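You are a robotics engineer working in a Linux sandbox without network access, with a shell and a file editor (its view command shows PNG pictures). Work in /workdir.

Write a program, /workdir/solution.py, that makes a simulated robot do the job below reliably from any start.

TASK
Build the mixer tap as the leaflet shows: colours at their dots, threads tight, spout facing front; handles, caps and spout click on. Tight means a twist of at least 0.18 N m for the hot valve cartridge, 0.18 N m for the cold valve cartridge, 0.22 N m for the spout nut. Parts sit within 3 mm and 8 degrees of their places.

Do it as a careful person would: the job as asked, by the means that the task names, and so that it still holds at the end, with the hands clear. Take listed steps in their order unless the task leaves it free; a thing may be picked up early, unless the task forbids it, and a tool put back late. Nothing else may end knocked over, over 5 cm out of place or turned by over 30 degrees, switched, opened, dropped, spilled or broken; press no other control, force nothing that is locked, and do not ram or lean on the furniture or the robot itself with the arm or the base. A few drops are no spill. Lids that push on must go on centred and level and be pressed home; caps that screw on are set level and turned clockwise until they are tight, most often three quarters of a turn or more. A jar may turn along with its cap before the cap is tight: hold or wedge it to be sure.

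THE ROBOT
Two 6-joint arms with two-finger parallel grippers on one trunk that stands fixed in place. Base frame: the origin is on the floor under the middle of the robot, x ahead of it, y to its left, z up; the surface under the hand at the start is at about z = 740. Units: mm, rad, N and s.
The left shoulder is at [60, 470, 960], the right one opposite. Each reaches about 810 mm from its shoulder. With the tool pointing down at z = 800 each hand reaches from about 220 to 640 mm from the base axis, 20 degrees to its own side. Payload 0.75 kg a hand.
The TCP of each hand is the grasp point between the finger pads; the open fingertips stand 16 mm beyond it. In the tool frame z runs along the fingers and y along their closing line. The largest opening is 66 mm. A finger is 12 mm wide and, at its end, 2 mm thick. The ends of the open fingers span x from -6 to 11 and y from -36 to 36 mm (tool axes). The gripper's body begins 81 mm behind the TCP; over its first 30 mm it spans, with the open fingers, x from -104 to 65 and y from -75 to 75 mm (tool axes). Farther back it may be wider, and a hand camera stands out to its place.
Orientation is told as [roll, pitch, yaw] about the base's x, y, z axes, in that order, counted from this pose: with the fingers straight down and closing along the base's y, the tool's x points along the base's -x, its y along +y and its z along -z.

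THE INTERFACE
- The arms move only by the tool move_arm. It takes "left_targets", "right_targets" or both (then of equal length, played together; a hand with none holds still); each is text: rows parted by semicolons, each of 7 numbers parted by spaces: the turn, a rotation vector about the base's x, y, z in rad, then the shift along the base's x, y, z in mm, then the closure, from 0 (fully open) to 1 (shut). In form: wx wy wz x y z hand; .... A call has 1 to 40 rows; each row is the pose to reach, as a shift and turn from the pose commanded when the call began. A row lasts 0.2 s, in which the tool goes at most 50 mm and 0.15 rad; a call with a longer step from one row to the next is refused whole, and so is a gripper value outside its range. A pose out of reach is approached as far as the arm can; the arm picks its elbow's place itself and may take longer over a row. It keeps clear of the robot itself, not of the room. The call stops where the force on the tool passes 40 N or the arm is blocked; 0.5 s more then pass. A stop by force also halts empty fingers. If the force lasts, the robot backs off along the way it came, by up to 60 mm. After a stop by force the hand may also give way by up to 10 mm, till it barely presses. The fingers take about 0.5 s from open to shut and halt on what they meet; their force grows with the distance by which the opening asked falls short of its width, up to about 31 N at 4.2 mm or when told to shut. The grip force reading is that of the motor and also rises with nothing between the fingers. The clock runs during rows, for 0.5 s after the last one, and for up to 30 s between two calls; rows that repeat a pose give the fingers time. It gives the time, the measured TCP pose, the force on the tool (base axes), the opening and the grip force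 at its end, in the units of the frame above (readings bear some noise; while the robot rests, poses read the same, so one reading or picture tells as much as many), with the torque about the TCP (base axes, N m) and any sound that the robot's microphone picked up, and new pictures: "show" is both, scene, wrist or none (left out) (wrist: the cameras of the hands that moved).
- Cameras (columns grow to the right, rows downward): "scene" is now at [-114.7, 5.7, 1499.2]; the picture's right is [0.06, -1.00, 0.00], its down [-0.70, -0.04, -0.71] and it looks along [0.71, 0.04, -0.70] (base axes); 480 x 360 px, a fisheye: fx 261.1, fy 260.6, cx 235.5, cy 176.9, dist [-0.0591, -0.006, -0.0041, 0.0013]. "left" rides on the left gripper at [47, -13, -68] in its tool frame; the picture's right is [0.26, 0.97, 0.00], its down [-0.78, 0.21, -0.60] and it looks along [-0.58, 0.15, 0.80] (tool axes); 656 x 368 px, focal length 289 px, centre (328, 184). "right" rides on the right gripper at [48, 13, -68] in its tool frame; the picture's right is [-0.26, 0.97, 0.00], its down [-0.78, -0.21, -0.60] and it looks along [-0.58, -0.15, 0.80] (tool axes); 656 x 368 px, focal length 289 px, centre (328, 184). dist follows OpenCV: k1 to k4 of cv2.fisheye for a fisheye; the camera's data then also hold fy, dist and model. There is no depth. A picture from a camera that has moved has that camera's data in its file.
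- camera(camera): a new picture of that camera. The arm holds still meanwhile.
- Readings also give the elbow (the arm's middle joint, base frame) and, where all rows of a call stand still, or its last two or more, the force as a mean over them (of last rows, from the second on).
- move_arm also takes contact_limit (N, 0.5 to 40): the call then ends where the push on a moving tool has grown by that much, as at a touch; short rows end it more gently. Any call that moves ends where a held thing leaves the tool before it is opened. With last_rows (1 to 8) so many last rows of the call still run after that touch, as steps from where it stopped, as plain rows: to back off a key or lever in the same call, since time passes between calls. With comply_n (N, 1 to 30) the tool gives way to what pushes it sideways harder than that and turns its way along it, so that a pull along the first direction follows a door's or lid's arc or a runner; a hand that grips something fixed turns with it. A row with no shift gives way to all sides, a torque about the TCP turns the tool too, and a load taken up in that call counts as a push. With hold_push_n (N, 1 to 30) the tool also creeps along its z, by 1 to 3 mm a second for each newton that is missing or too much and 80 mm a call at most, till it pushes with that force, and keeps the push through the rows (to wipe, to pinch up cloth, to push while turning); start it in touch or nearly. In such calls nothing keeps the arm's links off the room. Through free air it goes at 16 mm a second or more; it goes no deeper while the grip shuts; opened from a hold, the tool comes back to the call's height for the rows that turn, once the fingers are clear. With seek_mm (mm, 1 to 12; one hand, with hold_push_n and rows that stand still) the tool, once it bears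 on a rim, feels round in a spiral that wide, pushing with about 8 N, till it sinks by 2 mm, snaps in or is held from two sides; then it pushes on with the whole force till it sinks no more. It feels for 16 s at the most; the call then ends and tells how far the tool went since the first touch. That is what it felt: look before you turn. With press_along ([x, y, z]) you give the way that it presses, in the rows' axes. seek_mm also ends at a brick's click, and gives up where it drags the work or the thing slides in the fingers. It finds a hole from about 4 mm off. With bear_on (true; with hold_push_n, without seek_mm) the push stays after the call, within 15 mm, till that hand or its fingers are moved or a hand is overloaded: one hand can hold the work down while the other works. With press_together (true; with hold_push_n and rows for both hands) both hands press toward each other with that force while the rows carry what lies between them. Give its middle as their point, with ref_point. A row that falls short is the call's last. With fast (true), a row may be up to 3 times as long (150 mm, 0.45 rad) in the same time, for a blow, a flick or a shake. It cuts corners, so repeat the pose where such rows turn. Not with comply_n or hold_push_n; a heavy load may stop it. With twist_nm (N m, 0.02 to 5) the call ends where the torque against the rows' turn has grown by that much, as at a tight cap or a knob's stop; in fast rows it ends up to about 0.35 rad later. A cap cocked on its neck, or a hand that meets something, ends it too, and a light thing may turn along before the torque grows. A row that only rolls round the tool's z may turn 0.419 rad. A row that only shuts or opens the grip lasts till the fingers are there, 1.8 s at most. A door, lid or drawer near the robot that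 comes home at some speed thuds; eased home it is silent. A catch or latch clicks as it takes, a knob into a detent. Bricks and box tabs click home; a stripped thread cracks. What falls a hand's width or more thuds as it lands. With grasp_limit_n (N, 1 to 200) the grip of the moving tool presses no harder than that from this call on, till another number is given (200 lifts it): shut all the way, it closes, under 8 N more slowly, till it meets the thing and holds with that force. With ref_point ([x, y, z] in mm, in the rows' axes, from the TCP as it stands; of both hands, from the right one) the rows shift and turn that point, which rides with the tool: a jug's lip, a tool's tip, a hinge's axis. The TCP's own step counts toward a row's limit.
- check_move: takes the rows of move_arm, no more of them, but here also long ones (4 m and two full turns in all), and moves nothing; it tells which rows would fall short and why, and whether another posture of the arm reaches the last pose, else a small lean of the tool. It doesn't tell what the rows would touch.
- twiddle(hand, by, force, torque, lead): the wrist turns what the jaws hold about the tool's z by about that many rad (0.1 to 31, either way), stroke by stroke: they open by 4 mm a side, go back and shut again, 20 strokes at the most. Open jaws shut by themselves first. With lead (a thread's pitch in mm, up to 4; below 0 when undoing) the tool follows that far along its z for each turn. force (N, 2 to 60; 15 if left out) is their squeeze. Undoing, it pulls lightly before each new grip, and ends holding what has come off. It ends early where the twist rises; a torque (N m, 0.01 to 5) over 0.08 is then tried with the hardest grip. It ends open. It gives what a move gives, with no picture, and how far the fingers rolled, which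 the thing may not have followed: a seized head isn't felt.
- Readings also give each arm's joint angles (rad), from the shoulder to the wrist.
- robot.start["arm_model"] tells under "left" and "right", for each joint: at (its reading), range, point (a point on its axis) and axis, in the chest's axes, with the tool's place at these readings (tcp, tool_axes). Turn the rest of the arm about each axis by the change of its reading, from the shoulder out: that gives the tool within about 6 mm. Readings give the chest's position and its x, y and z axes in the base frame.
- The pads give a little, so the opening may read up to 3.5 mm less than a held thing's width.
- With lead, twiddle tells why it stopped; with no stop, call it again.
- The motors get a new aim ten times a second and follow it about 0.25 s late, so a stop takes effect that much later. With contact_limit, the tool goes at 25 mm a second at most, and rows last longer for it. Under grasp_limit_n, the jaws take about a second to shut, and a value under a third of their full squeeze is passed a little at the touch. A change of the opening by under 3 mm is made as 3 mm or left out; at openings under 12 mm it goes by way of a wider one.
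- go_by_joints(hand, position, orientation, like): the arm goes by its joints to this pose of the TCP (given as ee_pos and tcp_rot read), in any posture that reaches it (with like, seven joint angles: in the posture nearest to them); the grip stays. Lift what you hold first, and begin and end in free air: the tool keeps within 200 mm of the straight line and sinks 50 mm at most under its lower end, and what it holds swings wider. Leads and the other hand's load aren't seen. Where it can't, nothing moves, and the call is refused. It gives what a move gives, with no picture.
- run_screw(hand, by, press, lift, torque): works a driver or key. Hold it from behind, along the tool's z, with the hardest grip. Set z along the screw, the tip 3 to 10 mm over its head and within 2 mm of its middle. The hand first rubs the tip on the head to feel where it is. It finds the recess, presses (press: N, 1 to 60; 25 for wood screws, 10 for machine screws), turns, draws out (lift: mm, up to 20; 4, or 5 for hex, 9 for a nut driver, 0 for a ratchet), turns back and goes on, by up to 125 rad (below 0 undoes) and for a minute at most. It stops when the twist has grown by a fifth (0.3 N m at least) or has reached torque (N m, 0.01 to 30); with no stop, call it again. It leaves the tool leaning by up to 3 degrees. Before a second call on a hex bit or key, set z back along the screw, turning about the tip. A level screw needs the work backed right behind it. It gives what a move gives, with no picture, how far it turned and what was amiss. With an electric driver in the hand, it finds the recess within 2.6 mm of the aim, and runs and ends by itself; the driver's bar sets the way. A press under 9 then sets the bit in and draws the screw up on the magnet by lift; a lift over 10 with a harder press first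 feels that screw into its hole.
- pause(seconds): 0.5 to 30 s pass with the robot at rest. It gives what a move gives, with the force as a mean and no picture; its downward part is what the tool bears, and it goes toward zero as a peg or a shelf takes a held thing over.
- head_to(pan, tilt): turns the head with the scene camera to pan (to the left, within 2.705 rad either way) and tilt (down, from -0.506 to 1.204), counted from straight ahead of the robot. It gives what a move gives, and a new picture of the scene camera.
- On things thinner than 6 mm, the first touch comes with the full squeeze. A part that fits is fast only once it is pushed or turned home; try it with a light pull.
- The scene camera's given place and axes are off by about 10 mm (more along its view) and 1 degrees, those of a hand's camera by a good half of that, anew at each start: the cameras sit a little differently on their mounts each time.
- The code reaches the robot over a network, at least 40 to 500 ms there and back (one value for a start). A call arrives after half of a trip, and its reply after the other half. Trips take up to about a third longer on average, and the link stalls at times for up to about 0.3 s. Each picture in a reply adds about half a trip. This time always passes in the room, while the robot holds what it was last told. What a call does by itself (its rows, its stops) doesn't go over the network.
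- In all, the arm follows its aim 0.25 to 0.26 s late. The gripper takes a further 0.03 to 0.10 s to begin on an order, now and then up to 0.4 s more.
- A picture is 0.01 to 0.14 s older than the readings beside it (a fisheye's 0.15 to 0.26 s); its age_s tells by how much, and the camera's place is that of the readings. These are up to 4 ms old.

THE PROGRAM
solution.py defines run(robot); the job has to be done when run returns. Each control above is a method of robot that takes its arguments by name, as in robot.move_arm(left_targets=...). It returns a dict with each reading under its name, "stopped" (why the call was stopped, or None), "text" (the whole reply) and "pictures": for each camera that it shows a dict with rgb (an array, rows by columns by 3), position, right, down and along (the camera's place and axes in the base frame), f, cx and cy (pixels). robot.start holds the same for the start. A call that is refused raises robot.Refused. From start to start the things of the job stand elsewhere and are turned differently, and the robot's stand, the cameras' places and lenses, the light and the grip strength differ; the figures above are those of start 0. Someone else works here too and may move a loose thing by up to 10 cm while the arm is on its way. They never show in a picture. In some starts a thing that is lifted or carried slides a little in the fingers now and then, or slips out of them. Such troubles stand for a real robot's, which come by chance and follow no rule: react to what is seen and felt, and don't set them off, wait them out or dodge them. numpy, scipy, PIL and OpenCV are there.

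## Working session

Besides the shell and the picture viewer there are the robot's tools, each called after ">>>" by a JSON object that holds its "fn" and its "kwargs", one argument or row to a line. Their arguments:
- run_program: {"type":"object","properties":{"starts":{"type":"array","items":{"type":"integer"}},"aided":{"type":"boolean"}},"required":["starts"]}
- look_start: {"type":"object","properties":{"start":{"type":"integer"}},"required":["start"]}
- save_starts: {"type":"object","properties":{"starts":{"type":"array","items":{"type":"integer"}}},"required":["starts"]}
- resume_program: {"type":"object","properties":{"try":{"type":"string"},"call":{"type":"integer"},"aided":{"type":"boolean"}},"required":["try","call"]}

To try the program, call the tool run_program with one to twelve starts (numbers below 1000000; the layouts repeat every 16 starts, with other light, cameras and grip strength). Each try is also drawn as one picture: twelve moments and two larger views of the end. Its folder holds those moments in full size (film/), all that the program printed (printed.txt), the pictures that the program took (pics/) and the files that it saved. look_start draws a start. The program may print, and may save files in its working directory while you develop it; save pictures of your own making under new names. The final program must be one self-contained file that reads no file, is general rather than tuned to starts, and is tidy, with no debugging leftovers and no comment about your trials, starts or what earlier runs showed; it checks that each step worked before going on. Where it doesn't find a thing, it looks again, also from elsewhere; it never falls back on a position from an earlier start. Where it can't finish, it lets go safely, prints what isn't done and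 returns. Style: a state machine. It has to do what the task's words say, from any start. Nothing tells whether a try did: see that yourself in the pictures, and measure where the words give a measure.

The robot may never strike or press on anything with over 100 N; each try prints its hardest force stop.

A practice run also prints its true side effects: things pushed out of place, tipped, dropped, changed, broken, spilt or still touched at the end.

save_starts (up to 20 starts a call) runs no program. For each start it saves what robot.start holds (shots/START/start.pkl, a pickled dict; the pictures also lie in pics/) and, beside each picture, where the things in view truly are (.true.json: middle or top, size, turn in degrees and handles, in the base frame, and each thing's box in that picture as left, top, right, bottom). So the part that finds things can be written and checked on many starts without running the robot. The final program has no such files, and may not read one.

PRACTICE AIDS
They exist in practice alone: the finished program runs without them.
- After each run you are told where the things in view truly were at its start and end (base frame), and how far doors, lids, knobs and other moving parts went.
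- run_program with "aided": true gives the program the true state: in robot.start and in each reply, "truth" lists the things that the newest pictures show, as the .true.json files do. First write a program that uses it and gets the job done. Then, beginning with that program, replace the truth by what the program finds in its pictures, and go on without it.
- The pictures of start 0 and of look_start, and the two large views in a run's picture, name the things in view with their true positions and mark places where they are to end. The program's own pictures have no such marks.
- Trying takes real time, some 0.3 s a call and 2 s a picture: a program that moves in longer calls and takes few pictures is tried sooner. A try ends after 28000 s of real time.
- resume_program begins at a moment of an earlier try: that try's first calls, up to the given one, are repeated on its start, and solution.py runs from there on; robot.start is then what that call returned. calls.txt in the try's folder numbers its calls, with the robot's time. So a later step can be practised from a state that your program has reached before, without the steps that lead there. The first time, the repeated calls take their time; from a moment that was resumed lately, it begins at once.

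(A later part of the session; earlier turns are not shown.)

```bash
cd /workdir; ls; wc -l src/* dev/*; cat dev/build.sh; cat src/10_geometry.py
```

```text
__pycache__
dev
list_truth.py
pics
runs
shots
solution.py
src
start0
   130 src/10_geometry.py
   249 src/20_vision.py
   197 src/30_models.py
   208 src/40_arm.py
   133 src/50_bench.py
    76 src/60_planner.py
    61 src/70_job.py
    85 dev/ba1.pkl
   168 dev/ba2.pkl
   194 dev/ba3.pkl
    20 dev/base0.py
    47 dev/base1.py
     3 dev/build.sh
    12 dev/calls.py
    37 dev/core.py
    71 dev/debug.py
    49 dev/dv.py
    28 dev/e1.py
    20 dev/e2.py
    22 dev/e3.py
    17 dev/e4.py
     9 dev/e5.py
     7 dev/e6.py
     2 dev/init4.pkl
    32 dev/kin.py
    26 dev/lg.py
    51 dev/mod0.py
    19 dev/mont.py
    25 dev/sh.py
    20 dev/sp.pkl
    23 dev/t1.py
    39 dev/t10.py
    21 dev/t11.py
    18 dev/t12.py
    15 dev/t13.py
    10 dev/t14.py
    40 dev/t15.py
    15 dev/t16.py
     6 dev/t17.py
    13 dev/t2.py
    24 dev/t20.py
    19 dev/t21.py
    16 dev/t22.py
    14 dev/t23.py
    13 dev/t3.py
    15 dev/t4.py
    10 dev/t5.py
    36 dev/t6.py
    10 dev/t7.py
    32 dev/t8.py
    38 dev/t9.py
   131 dev/vis.py
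   122 dev/xlib.py
  2698 total
#!/bin/bash
# usage: build.sh extra files...
cd /workdir; cat src/[0-9]*.py "$@" > solution.py; python3 -m py_compile solution.py && wc -l solution.py
"""Builds the mixer tap with two arms, guided by the hand cameras.

Lengths are in mm, angles in rad, and poses are 4 x 4 matrices in the base frame.
"""
from collections import namedtuple

import cv2
import numpy as np
from scipy.spatial.transform import Rotation

# ---------------------------------------------------------------- geometry

DEG = np.pi / 180
TABLE = 740.0
UP = np.array([0.0, 0.0, 1.0])
FINGERS_DOWN = np.diag([-1.0, 1.0, -1.0])
inv = np.linalg.inv
norm = np.linalg.norm


def rx(a):
    c, s = np.cos(a), np.sin(a)
    return np.array([[1, 0, 0], [0, c, -s], [0, s, c]])


def ry(a):
    c, s = np.cos(a), np.sin(a)
    return np.array([[c, 0, s], [0, 1, 0], [-s, 0, c]])


def rz(a):
    c, s = np.cos(a), np.sin(a)
    return np.array([[c, -s, 0], [s, c, 0], [0, 0, 1]])


def turn_of(rotation):
    return Rotation.from_matrix(rotation[:3, :3]).as_rotvec()


def turn_by(vector):
    return cv2.Rodrigues(np.array(vector, float))[0]


def wrap(angle, period=2 * np.pi):
    return (angle + period / 2) % period - period / 2


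def bearing(vector):
    return np.arctan2(vector[1], vector[0])


def pose(position=(0, 0, 0), rotation=np.eye(3)):
    result = np.eye(4)
    result[:3, :3], result[:3, 3] = rotation, position
    return result


def apply(frame, points):
    return np.asarray(points) @ frame[:3, :3].T + frame[:3, 3]


def raised(frame, height):
    return pose(UP * height) @ frame


def displacement(twist, pivot):
    """The motion that turns by twist[:3] about the pivot and shifts it by twist[3:]."""
    rotation = turn_by(twist[:3])
    return pose(pivot + twist[3:] - rotation @ pivot, rotation)


def twist_of(motion, pivot):
    return np.r_[turn_of(motion), apply(motion, pivot) - pivot]


def spread(degrees, millimetres):
    """The covariance of a twist with these standard deviations."""
    return np.diag(np.r_[np.ones(3) * degrees * DEG, np.ones(3) * millimetres] ** 2)


def attitude(heading, lean):
    """The tool's axes when the camera faces the heading and the fingers lean that way."""
    return rz(heading) @ ry(-lean) @ FINGERS_DOWN


# ---------------------------------------------------------------- kinematics

UPPER_ARM, FOREARM, HAND, ELBOW_OFFSET = 305.84, 300.04, 199.73, 0.19597
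LONGEST = 600.0
JOINT_LOW = np.array([-2.9, -1.7, 0.1, -2.9, 0.2, -3.0])
JOINT_HIGH = np.array([2.9, 1.19, 3.0, 2.9, 2.15, 3.0])


def shoulder(sign):
    return np.array([60.0, 470.0 * sign, 960.0])


def forward(q, sign):
    waist, upper, fore = rz(-sign * q[0]), q[1] + ELBOW_OFFSET, q[1] + q[2]
    wrist = waist @ [UPPER_ARM * np.sin(upper) + FOREARM * np.sin(fore), 0,
                     UPPER_ARM * np.cos(upper) + FOREARM * np.cos(fore)]
    axes = waist @ ry(fore) @ rz(-sign * q[3]) @ ry(q[4]) @ rz(-sign * q[5])
    return pose(shoulder(sign) + wrist + HAND * axes[:, 2], axes)


def forearm(q, sign):
    """Points along the underside of the forearm, in the tool's frame."""
    towards_elbow = (rz(sign * q[5]) @ ry(-q[4]) @ rz(sign * q[3])) @ -UP
    return np.outer(np.arange(30, FOREARM, 20), towards_elbow) - HAND * UP - 45 * forward(q, sign)[2, :3]


def inverse(tool, sign):
    """The joint angles for a tool pose; beyond its reach the arm is stretched towards it."""
    wrist = tool[:3, 3] - HAND * tool[:3, 2] - shoulder(sign)
    length = np.clip(norm(wrist), 50, LONGEST)
    azimuth, slope = bearing(wrist), np.arctan2(norm(wrist[:2]), wrist[2])
    upper = slope - np.arccos((UPPER_ARM ** 2 + length ** 2 - FOREARM ** 2) / (2 * UPPER_ARM * length))
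    fore = slope + np.arccos((FOREARM ** 2 + length ** 2 - UPPER_ARM ** 2) / (2 * FOREARM * length))
    rest = (rz(azimuth) @ ry(fore)).T @ tool[:3, :3]
    return np.array([-sign * azimuth, upper - ELBOW_OFFSET, fore - upper + ELBOW_OFFSET,
                     -sign * bearing(rest[:, 2]), np.arccos(np.clip(rest[2, 2], -1, 1)),
                     -sign * np.arctan2(rest[2, 1], -rest[2, 0])])


def slopes(function, at, pivot, step=1e-4):
    """The twist about the pivot that each argument of a pose-valued function gives."""
    back = inv(function(at))
    return np.array([twist_of(function(at + d) @ back, pivot) for d in step * np.eye(len(at))]).T / step
```

```bash
cd /workdir; cat src/20_vision.py
```

```text
# ---------------------------------------------------------------- fitting outlines to pictures

TABLE_RGB = np.array([110.0, 128.0, 105.0])

# For each kind of surface, a mix of red, green and blue in which it outshines its surroundings.
LOOKS = {
    'dark': (-.33, -.34, -.33), 'light': (.4, 0, .4), 'white': (.1, .3, .4), 'grey': (-.1, -.3, -.4),
    'steel': (1.1, -1.4, .9), 'deck': (1.0, -1.1, .8), 'brass': (.6, .1, -.75), 'wood': (1.0, -.6, -.4),
    'red': (.8, -.6, -.1), 'blue': (-.5, -.3, .9), 'not red': (-.8, .6, .1), 'not blue': (.5, .3, -.9),
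    'hole': (-.5, 0, -.5), 'chrome': (1.1, -1.4, .9), 'dot': (.4, 0, .4),
}
EITHER_WAY = ('chrome', 'dot')
TINT = np.array([.8, -1.4, .6])

# A convex piece of a model. Later pieces hide earlier ones, and one of no weight only hides.
Shape = namedtuple('Shape', 'points look weight', defaults=(1.0,))
Outline = namedtuple('Outline', 'points pixels normals looks weights')
Match = namedtuple('Match', 'twist information share count')


class View:
    """A hand camera's picture, with its colours balanced."""

    def __init__(self, picture, gain=1.0):
        self.rgb = picture['rgb'].astype(np.float32) * np.float32(gain)
        self.focal = picture['f']
        self.centre = np.array([picture['cx'], picture['cy']]) - .5
        self.height, self.width = self.rgb.shape[:2]
        self.hidden = np.zeros((self.height, self.width), bool)
        self.smooth = cv2.GaussianBlur(self.rgb, (0, 0), .7)

    def project(self, points):
        return points[..., :2] / np.maximum(points[..., 2:], 1.0) * self.focal + self.centre

    def ray(self, pixel):
        direction = np.r_[(pixel - self.centre) / self.focal, 1.0]
        return direction / norm(direction)

    def hull(self, points):
        """The indices and pixels of the corners of a convex piece's silhouette."""
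        ahead = np.flatnonzero(points[:, 2] > 8)
        if len(ahead) < 3:
            return [], []
        pixels = self.project(points[ahead])
        corners = cv2.convexHull(pixels.astype(np.float32), returnPoints=False).ravel()
        return ahead[corners], pixels[corners]

    def cover(self, shapes, frame, margin=0):
        mask = np.zeros((self.height, self.width), np.uint8)
        for shape in shapes:
            corners, pixels = self.hull(apply(frame, shape.points))
            if len(corners) > 2:
                paint(mask, pixels, 1)
        return morph(mask, cv2.MORPH_DILATE, 2 * margin + 1)


class FisheyeView(View):
    """The head camera's picture."""

    def __init__(self, picture, gain=1.0):
        super().__init__(picture, gain)
        self.scale, self.distortion = np.array([picture['f'], picture['fy']]), np.array(picture['dist'])

    def project(self, points):
        off_axis = norm(points[..., :2], axis=-1, keepdims=True) + 1e-9
        angle = np.arctan2(off_axis, points[..., 2:])
        angle = angle * np.polyval([*self.distortion[::-1], 1], angle ** 2)
        return points[..., :2] / off_axis * angle * self.scale + self.centre


def camera_of(picture):
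    """Takes the base frame to the axes of the camera that took the picture."""
    axes = Rotation.from_matrix(np.c_[picture['right'], picture['down'], picture['along']]).as_matrix()
    return inv(pose(picture['position'], axes))


def hues(rgb):
    """Masks of the colours that things have, in a picture whose table has its usual colour."""
    red, green, blue = cv2.GaussianBlur(rgb, (0, 0), 1.0).transpose(2, 0, 1) + 4
    light = (red + green + blue) / TABLE_RGB.sum()
    masks = {'red': (red > 1.65 * green) & (blue > .6 * green), 'blue': (blue > 1.25 * green) & (blue > 1.5 * red)}
    masks['wood'] = (red > 1.12 * green) & (blue < .8 * green) & ~masks['red']
    masks['pale'] = (red + blue > 1.84 * green) & (light > .55) & ~(masks['red'] | masks['blue'] | masks['wood'])
    masks['dark'] = (light < .42) & ~(masks['red'] | masks['blue'])
    masks['green'] = (green > 1.08 * red) & (green > 1.1 * blue) & (light > .5)
    return masks


def blobs(mask, least):
    """The connected patches of a mask with at least so many pixels, the largest first."""
    _, labels, stats, _ = cv2.connectedComponentsWithStats(mask.astype(np.uint8))
    areas = stats[:, cv2.CC_STAT_AREA]
    return [labels == label for label in np.argsort(-areas) if label and areas[label] >= least]


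def morph(mask, operation, size):
    disc = cv2.getStructuringElement(cv2.MORPH_ELLIPSE, (size, size))
    return cv2.morphologyEx(mask.astype(np.uint8), operation, disc) > 0


def paint(image, pixels, value):
    cv2.fillConvexPoly(image, np.round(pixels * 8).astype(np.int32), value, cv2.LINE_8, 3)


def sample(image, pixels):
    rows = pixels.reshape(len(pixels), -1, 2).astype(np.float32)
    values = cv2.remap(image, rows, None, cv2.INTER_LINEAR, borderMode=cv2.BORDER_REPLICATE)
    return values.reshape(pixels.shape[:-1] + image.shape[2:])


def table_gain(pixels):
    """The gains that give the table its usual colour, from pixels that mostly show it."""
    return TABLE_RGB / np.median(pixels.reshape(-1, 3), 0).clip(10)


def outline(view, shapes, frame, hidden):
    """Points along the visible edges of the shapes; frame takes them to the camera's axes."""
    labels = np.full((view.height, view.width), 255, np.uint8)
    found = []
    for label, shape in enumerate(shapes):
        seen = apply(frame, shape.points)
        corners, pixels = view.hull(seen)
        if len(corners) < 3:
            continue
        paint(labels, pixels, label)
        if not shape.weight:
            continue
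        sides = np.roll(pixels, -1, 0) - pixels
        lengths = norm(sides, axis=1) + 1e-9
        ends = np.r_[0, np.cumsum(lengths)]
        gap = min(4.0, ends[-1] / 12)
        stations = np.arange(gap / 2, ends[-1], gap)
        side = np.searchsorted(ends, stations, 'right') - 1
        part = (stations - ends[side]) / lengths[side]
        spots = pixels[side] + sides[side] * part[:, None]
        inside = ((spots > 4) & (spots < [view.width - 5, view.height - 5])).all(1)
        side, part = side[inside], part[inside, None]
        first, second = corners[side], np.roll(corners, -1)[side]
        part = part * seen[first, 2:] / (part * seen[first, 2:] + (1 - part) * seen[second, 2:])
        found.append((np.full(len(side), label), shape.points[first] * (1 - part) + shape.points[second] * part,
                      spots[inside], sides[side, ::-1] * [1, -1] / lengths[side, None]))
    if not found:
        return None
    label, points, pixels, normals = (np.concatenate(column) for column in zip(*found))

    def beside(image, distance):
        column, row = np.round(pixels + distance * normals).astype(int).T
        return image[row, column]

    looks = np.array([shape.look for shape in shapes] + [''] * (256 - len(shapes)))
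    inner, outer = beside(labels, -1.5), beside(labels, 2)
    keep = (inner <= label) | (inner == 255) | (looks[inner] == looks[label])
    keep &= ((outer < label) | (outer == 255)) & (looks[outer] != looks[label]) & ~beside(hidden, 0)
    if not keep.any():
        return None
    weights = np.array([shape.weight for shape in shapes])[label[keep]]
    return Outline(points[keep], pixels[keep], normals[keep], looks[label[keep]], weights)


def find_edges(view, edge, reach):
    """How far along its normal each outline point finds an edge, and how sharp that is."""
    offsets = np.arange(-reach - 1.5, reach + 1.6, .5)
    across = np.array([-1.0, 0, 1])[:, None] * (edge.normals[:, ::-1] * [-1, 1])[:, None, None]
    pixels = edge.pixels[:, None, None] + offsets[:, None, None] * edge.normals[:, None, None] + across
    profiles = sample(view.smooth, pixels).mean(2)
    change, offsets = (profiles[:, :-4] - profiles[:, 4:]) / 2, offsets[2:-2]
    fall = np.einsum('nok,nk->no', change, np.array([LOOKS[look] for look in edge.looks]))
    either = np.isin(edge.looks, EITHER_WAY)
    fall[either] = np.hypot(change[either].mean(2), change[either] @ TINT)
    peaks = np.zeros_like(fall)
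    peaks[:, 1:-1] = fall[:, 1:-1] * ((fall[:, 1:-1] >= fall[:, :-2]) & (fall[:, 1:-1] > fall[:, 2:]))
    appeal = np.minimum(peaks, 12 + peaks / 4) * np.exp(-.5 * (offsets / (reach + .5)) ** 2)
    rows, best = np.arange(len(fall)), appeal.argmax(1).clip(1, len(offsets) - 2)
    before, top, after = fall[rows, best - 1], fall[rows, best], fall[rows, best + 1]
    fine = ((before - after) / np.minimum(before - 2 * top + after, -1e-6)).clip(-2, 2)
    return offsets[best] + fine / 4, peaks[rows, best]


def fit(view, shapes, frame, pivot, covariance, reaches=(6, 4, 3, 2, 2), twist=np.zeros(6)):
    """The twist about the pivot that lays the shapes' edges on those in the picture."""
    prior = inv(covariance)
    for reach in reaches:
        edge = outline(view, shapes, frame @ displacement(twist, pivot), view.hidden)
        if edge is None:
            return Match(twist, prior, 0.0, 0)
        offsets, sharpness = find_edges(view, edge, reach)
        targets = edge.pixels + offsets[:, None] * edge.normals
        trust = edge.weights * np.clip((sharpness - 2) / 5, 0, 1)
        for slack in .4, .32, .25:
            points = apply(displacement(twist, pivot), edge.points)
            seen = apply(frame, points)
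            misses = ((targets - view.project(seen)) * edge.normals).sum(1)
            outward = -(edge.normals * seen[:, :2]).sum(1) / seen[:, 2]
            pull = (np.c_[edge.normals, outward] * view.focal / seen[:, 2:]) @ frame[:3, :3]
            jacobian = np.c_[np.cross(points - pivot - twist[3:], pull), pull]
            weighted = jacobian.T * trust / (1 + (misses / (slack * reach)) ** 2) ** 2 / .8 ** 2
            information = weighted @ jacobian + prior
            step = np.linalg.solve(information, weighted @ misses - prior @ twist)
            twist = np.r_[turn_of(turn_by(step[:3]) @ turn_by(twist[:3])), twist[3:] + step[3:]]
    good = (np.abs(misses) < 1.2) & (sharpness > 3)
    return Match(twist, information, np.average(good, weights=edge.weights), edge.weights[good].sum())


def guesses(view, shapes, frame, pivot, reach, turns):
    """Twists that slide, turn and scale the outline onto the picture's edges, the best first."""
    edge = outline(view, shapes, frame, np.zeros_like(view.hidden))
    if edge is None:
        return []
    edge = Outline(*(column[::1 + len(column) // 220] for column in edge))
    middle = apply(frame, pivot)
    steps = np.arange(-(reach // 2) * 2, reach + 1, 2)
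    fields = {}
    for look in set(edge.looks):
        channel = cv2.GaussianBlur(view.rgb @ np.float32(LOOKS[look]), (0, 0), 1.6)
        field = np.dstack([cv2.Sobel(channel, -1, 1, 0), cv2.Sobel(channel, -1, 0, 1)]) / -8
        field[view.hidden] = field[[0, -1]] = field[:, [0, -1]] = 0
        fields[look] = field / (norm(field, axis=2, keepdims=True) + 3)
    trials = []
    for turn in turns:
        spin = rz(turn)[:2, :2]
        normals = edge.normals @ spin.T
        for scale in .95, 1.0, 1.05:
            pixels = view.project(middle) + scale * (edge.pixels - view.project(middle)) @ spin.T
            columns = (np.round(pixels[:, :1]).astype(int) + steps).clip(0, view.width - 1)
            rows = (np.round(pixels[:, 1:]).astype(int) + steps).clip(0, view.height - 1)
            score = 0
            for look, field in fields.items():
                chosen = edge.looks == look
                near = field[rows[chosen, :, None], columns[chosen, None, :]]
                agreement = np.maximum(np.einsum('nrck,nk->nrc', near, normals[chosen]), 0)
                score = score + np.tensordot(edge.weights[chosen], agreement ** 3, 1)
            row, column = np.unravel_index(score.argmax(), score.shape)
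            trials.append((score.max(), turn, scale, steps[column], steps[row]))
    twists, taken = [], []
    for _, turn, scale, *slide in sorted(trials, reverse=True):
        if all(norm(np.subtract(slide, other)) > 5 for other in taken):
            taken.append(slide)
            shift = view.ray(view.project(middle) + slide) * norm(middle) / scale - middle
            twists.append(np.r_[middle / norm(middle) * turn @ frame[:3, :3], shift @ frame[:3, :3]])
    return twists


def locate(view, shapes, frame, pivot, covariance, reach=0, turns=(0,)):
    """Like fit, but first searches that many pixels around the expected place."""
    starts = [np.zeros(6)] + (guesses(view, shapes, frame, pivot, reach, turns)[:2] if reach else [])
    matches = [fit(view, shapes, frame, pivot, covariance, twist=start) for start in starts]
    return max(matches, key=lambda match: match.count * match.share)
```

```bash
cd /workdir; cat src/30_models.py
```

```text
# ---------------------------------------------------------------- the things and the gripper

# A box with upright rounded edges, for keeping clear of: a cylinder if its half sizes are nil.
Solid = namedtuple('Solid', 'radius low high half_x half_y x y', defaults=(0, 0, 0, 0))

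# A part is held at this height on its axis, that far above the fingers' lowest corner.
Grip = namedtuple('Grip', 'height depth width force')

ROUND = 36

PORT, PLATE_TOP, DECK_TOP, FLANGE_TOP, BOSS_TOP = 76.0, 18.4, 41.2, 46.7, 57.5
DOT_X = -41.9
SPOUT_IN_STAND = 13.0


def circle(radius, z, x=0.0, y=0.0, count=40):
    angles = np.arange(count) * 2 * np.pi / count
    return np.c_[x + radius * np.cos(angles), y + radius * np.sin(angles), np.full(count, z)]


def lathe(look, *profile, x=0.0, y=0.0, weight=1.0, count=40):
    return Shape(np.vstack([circle(radius, z, x, y, count) for radius, z in profile]), look, weight)


def prism(look, corners, *heights, weight=1.0):
    corners = np.array(corners, float)
    parts = np.arange(10)[:, None, None] / 10
    rim = (corners * (1 - parts) + np.roll(corners, -1, 0) * parts).reshape(-1, 2)
    return Shape(np.vstack([np.c_[rim, np.full(len(rim), z)] for z in heights]), look, weight)


def rectangle(x0, x1, y0, y1):
    return [(x0, y0), (x1, y0), (x1, y1), (x0, y1)]


def moved(shapes, frame):
    return [shape._replace(points=apply(frame, shape.points)) for shape in shapes]


def shell(solid):
    """A solid as a shape that only hides."""
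    rim = circle(solid.radius + 1e-3, 0, count=16)[:, :2] @ rz(np.pi / 16)[:2, :2]
    rim += np.sign(rim) * [solid.half_x, solid.half_y] + [solid.x, solid.y]
    return Shape(np.vstack([np.c_[rim, np.full(16, z)] for z in (solid.low, solid.high)]), 'dark', 0)


class Kind:
    """A kind of thing. Its symmetry counts the turns about its axis that leave it as it was."""

    def __init__(self, hue, shapes, solids, symmetry=1, grip=None):
        self.hue, self.shapes, self.solids, self.symmetry, self.grip = hue, shapes, solids, symmetry, grip
        self.shells = [shell(solid) for solid in solids]
        self.corners = np.vstack([shape.points for shape in self.shells])
        self.middle = UP * (grip.height if grip else 20)
        self.extent = norm(self.corners - self.middle, axis=1).max()


def body():
    angles = np.arange(-4, 5) * np.pi / 8
    end = np.c_[28.16 * np.sin(angles), 76.36 + 28.16 * np.cos(angles)]
    deck = np.vstack([end, -end])
    shapes = [prism('dark', rectangle(-54.5, 49.2, -134.2, 134.2), 0, PLATE_TOP),
              *(lathe('light', (4.4, 20.7), x=x, y=y) for x in (DOT_X, 37.0) for y in (-121.8, 121.8)),
              *(lathe('dot', (8.2, 19.4), x=DOT_X, y=y) for y in (PORT, -PORT)),
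              prism('dark', deck, PLATE_TOP, DECK_TOP, weight=0), prism('deck', deck, DECK_TOP)]
    solids = [Solid(0, 0, PLATE_TOP + 2, 52, 134.2, -2.6), Solid(28.2, 0, DECK_TOP, 0, PORT)]
    for y, radius, top, collar in (PORT, 14.45, FLANGE_TOP, 11), (-PORT, 14.45, FLANGE_TOP, 11), (0, 16.76, BOSS_TOP, 11.7):
        shapes += [lathe('brass', (radius, DECK_TOP), (radius, top - .7), (radius - .7, top), y=y),
                   lathe('brass', (collar, top), (collar, top + 2.1), (collar - .6, top + 2.7), y=y)]
        solids.append(Solid(radius, 0, top, y=y))
    return Kind(None, shapes, solids)


def holder(length, foot, height, *holes):
    shapes = [prism('wood', rectangle(-20.3, 20.3, -foot, foot), 0, 1.8),
              prism('wood', rectangle(-20.3, 20.3, -length, length), 1.8, height),
              *(lathe('hole', (9.64, height), y=y) for y in holes)]
    return Kind('wood', shapes, [Solid(0, 0, 4, 20.3, foot), Solid(0, 0, height, 20.3, length)])


def cartridge(colour):
    shapes = [lathe('brass', (7.6, 0), (8.5, .9), (8.5, 15.6)), lathe(colour, (13.25, 15.6), (13.25, 28.3)),
              lathe(colour, (8.65, 28.3), (8.65, 35), (7.65, 36)), lathe('brass', (3.5, 36), (3.5, 60.4), (2.9, 61))]
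    solids = [Solid(13.25, 15.6, 28.3), Solid(8.6, 0, 36), Solid(3.5, 36, 61)]
    return Kind(colour, shapes, solids, ROUND, Grip(23, 4, 26.5, 31))


def handle(colour):
    spoke = [lathe('chrome', (4.1, 13), (4.1, 22.2), weight=.3, count=16),
             lathe('chrome', (5.6, 22.2), (5.6, 26.2), (3.6, 28), weight=.3, count=16)]
    shapes = [lathe(colour, (12.35, 0), (12.55, 22.4), (10.8, 24.6)), lathe('not ' + colour, (4.95, 27.5), (4.15, 29))]
    for quarter in range(4):
        shapes += moved(spoke, pose(17 * UP, rz(quarter * np.pi / 2) @ ry(np.pi / 2)))
    solids = [Solid(12.5, 0, 24.6), Solid(5, 24.6, 29), Solid(5, 12, 22, 23, 0), Solid(5, 12, 22, 0, 23)]
    return Kind(colour, shapes, solids, 4, Grip(19.5, 4.5, 25, 31))


def cap(colour):
    shapes = [lathe(colour, (9.38, 0), (9.38, 8.4), (8.04, 10.5)), lathe('white', (6.29, 10.8))]
    return Kind(colour, shapes, [Solid(9.4, 0, 10.8)], ROUND, Grip(5, 3, 18.8, 31))


def spout():
    bend, neck, angles = 40.8, 114.0, np.linspace(0, np.pi, 11)
    rings = [circle(10.1, 33.5, count=20), *(circle(10.1, 0, bend, count=20) @ ry(a) + [-bend, 0, neck] for a in angles),
             circle(10.1, 108, -2 * bend, count=20)]
    shapes = [lathe('light', (13, 31), (13, 32.5), (12, 33.5)),
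              *(Shape(np.vstack(pair), 'chrome', .5) for pair in zip(rings, rings[1:]))]
    solids = [Solid(10, 0, neck), Solid(13.5, 29, 34)]
    solids += [Solid(10, z - 8, z + 9, x=x) for x, _, z in (ring.mean(0) for ring in rings[2:-1])]
    return Kind(None, shapes, solids, 1, Grip(95, 7, 20.2, 31))


KINDS = {
    'body': body(), 'block': holder(63.5, 76, 26.5, -35, 35), 'stand': holder(27.7, 42.6, 41.5), 'spout': spout(),
    'uncharted': Kind(None, [], [Solid(0, 0, 185, 300, 600)]),
    'leaflet': Kind(None, [], [Solid(0, 0, 290, 10, 220, 10)]),
    'seal': Kind('dark', [lathe('dark', (14.3, 0), (14.8, .5), (14.8, 5.96), (14.3, 6.46))],
                 [Solid(14.8, 0, 6.5)], ROUND, Grip(3.8, 2.5, 29.6, 4)),
    'gland ring': Kind('pale', [lathe('white', (16.75, 5.75)), lathe('grey', (12.44, 5.75))],
                       [Solid(16.75, 0, 5.75)], ROUND, Grip(3.6, 2.3, 33.5, 10)),
    'nut': Kind('pale', [lathe('steel', (20.55, 20.35)), lathe('hole', (9.64, 18.8))],
                [Solid(22, 0, 20.4)], ROUND, Grip(13, 5, 44, 24)),
    'shroud': Kind('pale', [lathe('steel', (17.45, 36.6), (4.75, 38.4)), lathe('hole', (4.75, 38.4))],
                   [Solid(22, 0, 12), Solid(19, 12, 38.4)], ROUND, Grip(26, 6, 37.5, 25)),
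    **{f'{colour} {make.__name__}': make(colour) for colour in ('red', 'blue') for make in (cartridge, handle, cap)},
}


def finger_points(lengths):
    """The corners of a finger's three-cornered sections, that far back from its tip."""
    tip = np.array([[-1.5, 0, 16], [8.4, 0, 16], [8.4, 1.6, 16]])
    taper = np.array([[-.349, .0925, -1], [.2025, .0925, -1], [.2025, .435, -1]])
    return tip + np.multiply.outer(lengths, taper)


def finger_shapes(width, length=40):
    points = np.vstack([*finger_points([0, length]), [-1.5, 1.6, 16]]) + [0, width / 2, 0]
    return [Shape(points * [1, side, 1], 'dark') for side in (1, -1)]


def finger_roots(width):
    return [prism('dark', rectangle(-18, 22, side * (width / 2 - 1), side * (width / 2 + 25)), -24, -20)
            for side in (1, -1)]


def crate(*spans):
    """Points on the faces of a box."""
    grid = np.stack(np.meshgrid(*(np.linspace(a, b, 2 + abs(b - a) // 17) for a, b in spans)), -1).reshape(-1, 3)
    return grid[((grid == grid.min(0)) | (grid == grid.max(0))).any(1)]


SECTIONS = finger_points(np.r_[0:24:4, 24:98:9])
FINGER = np.vstack([*SECTIONS, *(SECTIONS + np.roll(SECTIONS, 1, 1)) / 2])
HOUSING = np.vstack([crate((-32, 32), (-75, 75), (-111, -81)), crate((36, 66), (-32, 32), (-105, -55)),
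                     crate((-104, -36), (-22, 22), (-150, -95)),
                     *(circle(42, z, count=12) for z in range(-130, -231, -20))])


def pad_point(axes, depth):
    """The middle of the finger pad where it is that far above its lowest corner, in the tool's frame."""
    rim = finger_points([0, 20])[[0, 0, 1, 1, 0], [0, 1, 1, 0, 0]] * [1, 0, 1]
    height = rim @ axes[2]
    height -= height[:2].min() + depth
    cuts = np.flatnonzero(np.diff(height > 0))
    return np.mean([rim[k] + (rim[k + 1] - rim[k]) * height[k] / (height[k] - height[k + 1]) for k in cuts], 0)


class Thing:
    """Something on the table, and where it is believed to be."""

    def __init__(self, name, place):
        self.name, self.kind, self.place = name, KINDS[name], place
        self.fitted = False

    @property
    def middle(self):
        return apply(self.place, self.kind.middle)

    def shapes(self, camera):
        """Its shapes in the base frame, those farthest from the camera first."""
        shapes = moved(self.kind.shapes, self.place)
        if self.kind.grip and len(shapes) > 2:
            shapes.sort(key=lambda shape: -norm(apply(camera, shape.points.mean(0))))
        return shapes

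    def shells(self):
        return moved(self.kind.shells, self.place)

    def distance(self, points):
        """How far each point lies outside the thing."""
        radius, low, high, half_x, half_y, x, y = np.array(self.kind.solids, float).T[:, :, None]
        local = ((points - self.place[:3, 3]) @ self.place[:3, :3]).T
        along, across = np.abs(local[0] - x) - half_x, np.abs(local[1] - y) - half_y
        aside = np.hypot(along.clip(0), across.clip(0)) + np.maximum(along, across).clip(max=0) - radius
        above = np.maximum(low - local[2], local[2] - high)
        return (np.hypot(aside.clip(0), above.clip(0)) + np.maximum(aside, above).clip(max=0)).min(0)
```

```bash
cd /workdir; cat src/40_arm.py
```

```text
# ---------------------------------------------------------------- one arm

OPENING = 66.0
STIFFNESS = np.array([45.0, 265.0, 227.0, 10.0, 37.0, 10.0]) * 1000

# The arm's errors: joint zeros, the shoulder's place, the tool's mount, and a rest that depends on the posture.
ERROR_SPREAD = np.r_[np.array([2.5, .7, .7, 3, 3, 4]) * DEG, 20, 20, 3,
                     [.3 * DEG] * 3, [.5] * 3, [.15 * DEG] * 3, [.5] * 3]
POSTURAL = slice(15, 21)


def friction(q):
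    """How far each joint's command lies off the joint at rest, and how much farther it must lie to move it."""
    stretch = UPPER_ARM * np.sin(q[1] + ELBOW_OFFSET) + FOREARM * np.sin(q[1] + q[2])
    return (np.array([0, 1 - .055 * stretch, -6.5, 0, -1, 0]) / 1000,
            np.array([2.5, 8 + .02 * stretch, 7, 2, 3, 2]) / 1000)


class Setback(Exception):
    """A step did not go as planned."""


class Arm:
    """An arm that learns its own errors from what its camera sees and steers round its friction."""

    def __init__(self, robot, side):
        self.robot, self.side, self.sign = robot, side, 1 if side == 'left' else -1
        self.errors, self.doubt = np.zeros(len(ERROR_SPREAD)), np.diag(ERROR_SPREAD ** 2)
        self.opening = OPENING
        self.read(robot.start)
        self.command = self.last_sighting = self.q
        self.adrift = True
        picture = robot.start['pictures'][side]
        self.eye = camera_of(picture) @ forward(self.q, self.sign)
        self.gain = np.ones(3)

    def read(self, reply):
        """Takes in a reply. The joint readings are coarse, so the tool's position refines them."""
        q, position = np.delete(reply[self.side + '_joint angles'], 2), np.array(reply[self.side + '_ee_pos'])
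        lever = slopes(lambda angles: forward(angles, self.sign), q, position)[3:]
        miss = position - forward(q, self.sign)[:3, 3]
        self.q = q + lever.T @ np.linalg.solve(lever @ lever.T + 200 ** 2 * np.eye(3), miss)
        self.width = reply[self.side + '_width']
        self.force = np.array(reply[self.side + '_wrist_force'])
        self.torque = np.array(reply[self.side + '_torque'])
        self.reply = reply

    def tool_at(self, q, errors=None):
        errors = self.errors if errors is None else errors
        tool = forward(q + errors[:6], self.sign) @ pose(errors[12:15], turn_by(errors[9:12]))
        return pose(tool[:3, 3] + errors[6:9] + errors[18:21], turn_by(errors[15:18]) @ tool[:3, :3])

    def joints_for(self, tool):
        errors = self.errors
        tool = pose(tool[:3, 3] - errors[6:9] - errors[18:21], turn_by(-errors[15:18]) @ tool[:3, :3])
        q = inverse(tool @ inv(pose(errors[12:15], turn_by(errors[9:12]))), self.sign) - errors[:6]
        return wrap(q)

    @property
    def tool(self):
        return self.tool_at(self.q)

    @property
    def camera(self):
        """Takes the base frame to the camera's axes."""
        return self.eye @ inv(self.tool)

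    def radial(self, point):
        return bearing(point[:2] - shoulder(self.sign)[:2])

    # ------------------------------------------------------------ moving

    def send(self, commands, pace=1.0, rest=1, **options):
        """Commands the joints through these angles, in rows as long as the pace allows."""
        path = [self.command]
        for target in commands:
            start, count = path[-1], 1
            while True:
                steps = list(np.linspace(start, target, count + 1))
                tools = [forward(q, self.sign) for q in steps]
                stride = max(max(norm(a[:3, 3] - b[:3, 3]) / 48, norm(turn_of(a @ inv(b))) / .145)
                             for a, b in zip(tools, tools[1:])) / pace
                if stride <= 1:
                    break
                count = max(count + 1, int(count * stride))
            path += steps[1:]
        path = path[1:] + path[-1:] * rest
        for first in range(0, len(path), 40):
            piece, origin = path[first:first + 40], forward(self.command, self.sign)
            rows = [np.r_[twist_of(forward(q, self.sign) @ inv(origin), origin[:3, 3]), 1 - self.opening / OPENING]
                    for q in piece]
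            text = ';'.join(' '.join(f'{value:.5f}' for value in row) for row in rows)
            self.read(self.robot.move_arm(**{self.side + '_targets': text}, **options))
            self.command = piece[-1]
            if self.reply['stopped']:
                self.command, self.adrift = self.q, True
                return False
        return True

    def lead(self, path):
        """The commands that draw the joints along a path, each ahead of its joint by the friction's play."""
        commands, q = [], self.q
        for target in path:
            sag, play = friction(target)
            moving = np.abs(target - q) > .0008
            commands.append(target + sag + play * np.sign(target - q) * moving)
            q = np.where(moving, target, q)
        return commands

    def follow(self, path, **options):
        """Goes along a path of joint angles through free air."""
        if not self.send(self.lead(path), **options):
            raise Setback(f"the {self.side} arm was stopped: {self.reply['stopped']}")
        if np.abs(self.q - path[-1]).max() > .08:
            self.adrift = True
            raise Setback(f'the {self.side} arm fell short')

    def anchor(self, q):
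        """Goes to these joint angles by an absolute order, from which all later ones count."""
        tool = forward(q, self.sign)
        angles = Rotation.from_matrix(tool[:3, :3] @ FINGERS_DOWN).as_euler('xyz')
        self.read(self.robot.go_by_joints(hand=self.side, position=list(tool[:3, 3]), orientation=list(angles),
                                          like=list(np.insert(q, 2, 0))))
        self.command, self.adrift = q, False

    def line(self, tool, start=None):
        """Joint angles along the straight way to a pose."""
        start = self.tool if start is None else start
        twist = twist_of(tool @ inv(start), start[:3, 3])
        count = int(max(norm(twist[:3]) / .1, norm(twist[3:]) / 15)) + 1
        return [self.joints_for(displacement(twist * k / count, start[:3, 3]) @ start) for k in range(1, count + 1)]

    def glide(self, tool, **options):
        self.follow(self.line(tool), **options)

    def steer(self, tool, point, **options):
        """A small exact move: the shoulder lowers a point of the tool, and the wrist keeps it over its place."""
        goal = apply(tool, point)
        miss = twist_of(tool @ inv(self.tool), apply(self.tool, point))
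        miss[5] = min(miss[5], 0)
        weights = np.r_[10, 10, 10, 1, 1, 1.0]
        lever = slopes(self.tool_at, self.q, goal) * weights[:, None]
        change, used = np.zeros(6), [1, 3, 4, 5]
        change[used] = np.linalg.lstsq(lever[:, used], miss * weights, rcond=None)[0]
        command = self.lead([self.q + change])[0]
        if change[1] > .0008:
            command[1] = max(command[1] - .002, self.command[1] + change[1])
        else:
            command[1] = min(self.command[1], self.q[1] + friction(self.q)[0][1] + .012)
        return self.send([command], **{'pace': .1, **options})

    def miss(self, tool, point):
        return apply(self.tool, point) - apply(tool, point)

    def settle(self, tool, point, across=.6, height=.7):
        for _ in range(4):
            miss = self.miss(tool, point)
            if norm(miss[:2]) < across and miss[2] < height:
                break
            self.steer(tool, point)

    def grip(self, opening, force=None):
        self.opening = opening
        self.send(self.lead([self.q]), **({'grasp_limit_n': force} if force else {}))

    # ------------------------------------------------------------ seeing

    def look(self):
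        reply = self.robot.camera(camera=self.side)
        view = View(reply['pictures'][self.side], self.gain)
        view.hidden = view.cover(finger_shapes(self.width, 75), self.eye, 4)
        return view

    def find_own_fingers(self, view):
        """Learns how the camera sits from where it sees the fingers."""
        twist = np.zeros(6)
        for reaches in (40, 30, 25, 20, 15, 10), (6, 4, 3, 2, 2):
            view.hidden = view.cover(finger_roots(self.width), self.eye @ displacement(twist, np.zeros(3)), 2)
            match = fit(view, finger_shapes(self.width), self.eye, np.zeros(3), spread(.4, 6), reaches, twist)
            twist = match.twist
        if match.share > .8:
            self.eye = self.eye @ displacement(twist, np.zeros(3))
        return match.share > .8

    def sight(self, view, shapes, pivot, looseness=np.zeros((6, 6)), reach=12, turns=(0,), least=.5):
        """Finds shapes near their expected place and learns from it. Gives their own displacement, or None."""
        kept = np.exp(-norm(self.q - self.last_sighting) ** 2 / .5)
        fading = np.ones(len(self.errors))
        fading[POSTURAL] = kept
        self.errors, self.last_sighting = self.errors * fading, self.q
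        self.doubt = self.doubt * np.outer(fading, fading) + np.diag(ERROR_SPREAD ** 2 * (1.02 - fading ** 2) * (fading < 1))
        lever = -slopes(lambda errors: self.tool_at(self.q, errors), self.errors, pivot)
        expected = lever @ self.doubt @ lever.T + looseness + spread(.03, .05)
        match = locate(view, shapes, self.camera, pivot, expected, reach, turns)
        if match.share < least or match.count < 15:
            return None
        gain = self.doubt @ lever.T @ inv(expected)
        seen = self.camera @ displacement(match.twist, pivot)
        self.errors = self.errors + gain @ match.twist
        self.doubt = self.doubt - gain @ (expected - inv(match.information)) @ gain.T
        return inv(self.camera) @ seen

    def viewpoint(self, target, heading, lean, distance, row=100):
        """The tool pose from which the camera has the target in that row of its picture."""
        axes, ray = attitude(heading, lean), np.array([0, (row - 184) / 289, 1])
        return pose(target - axes @ apply(inv(self.eye), ray / norm(ray) * distance), axes)
```

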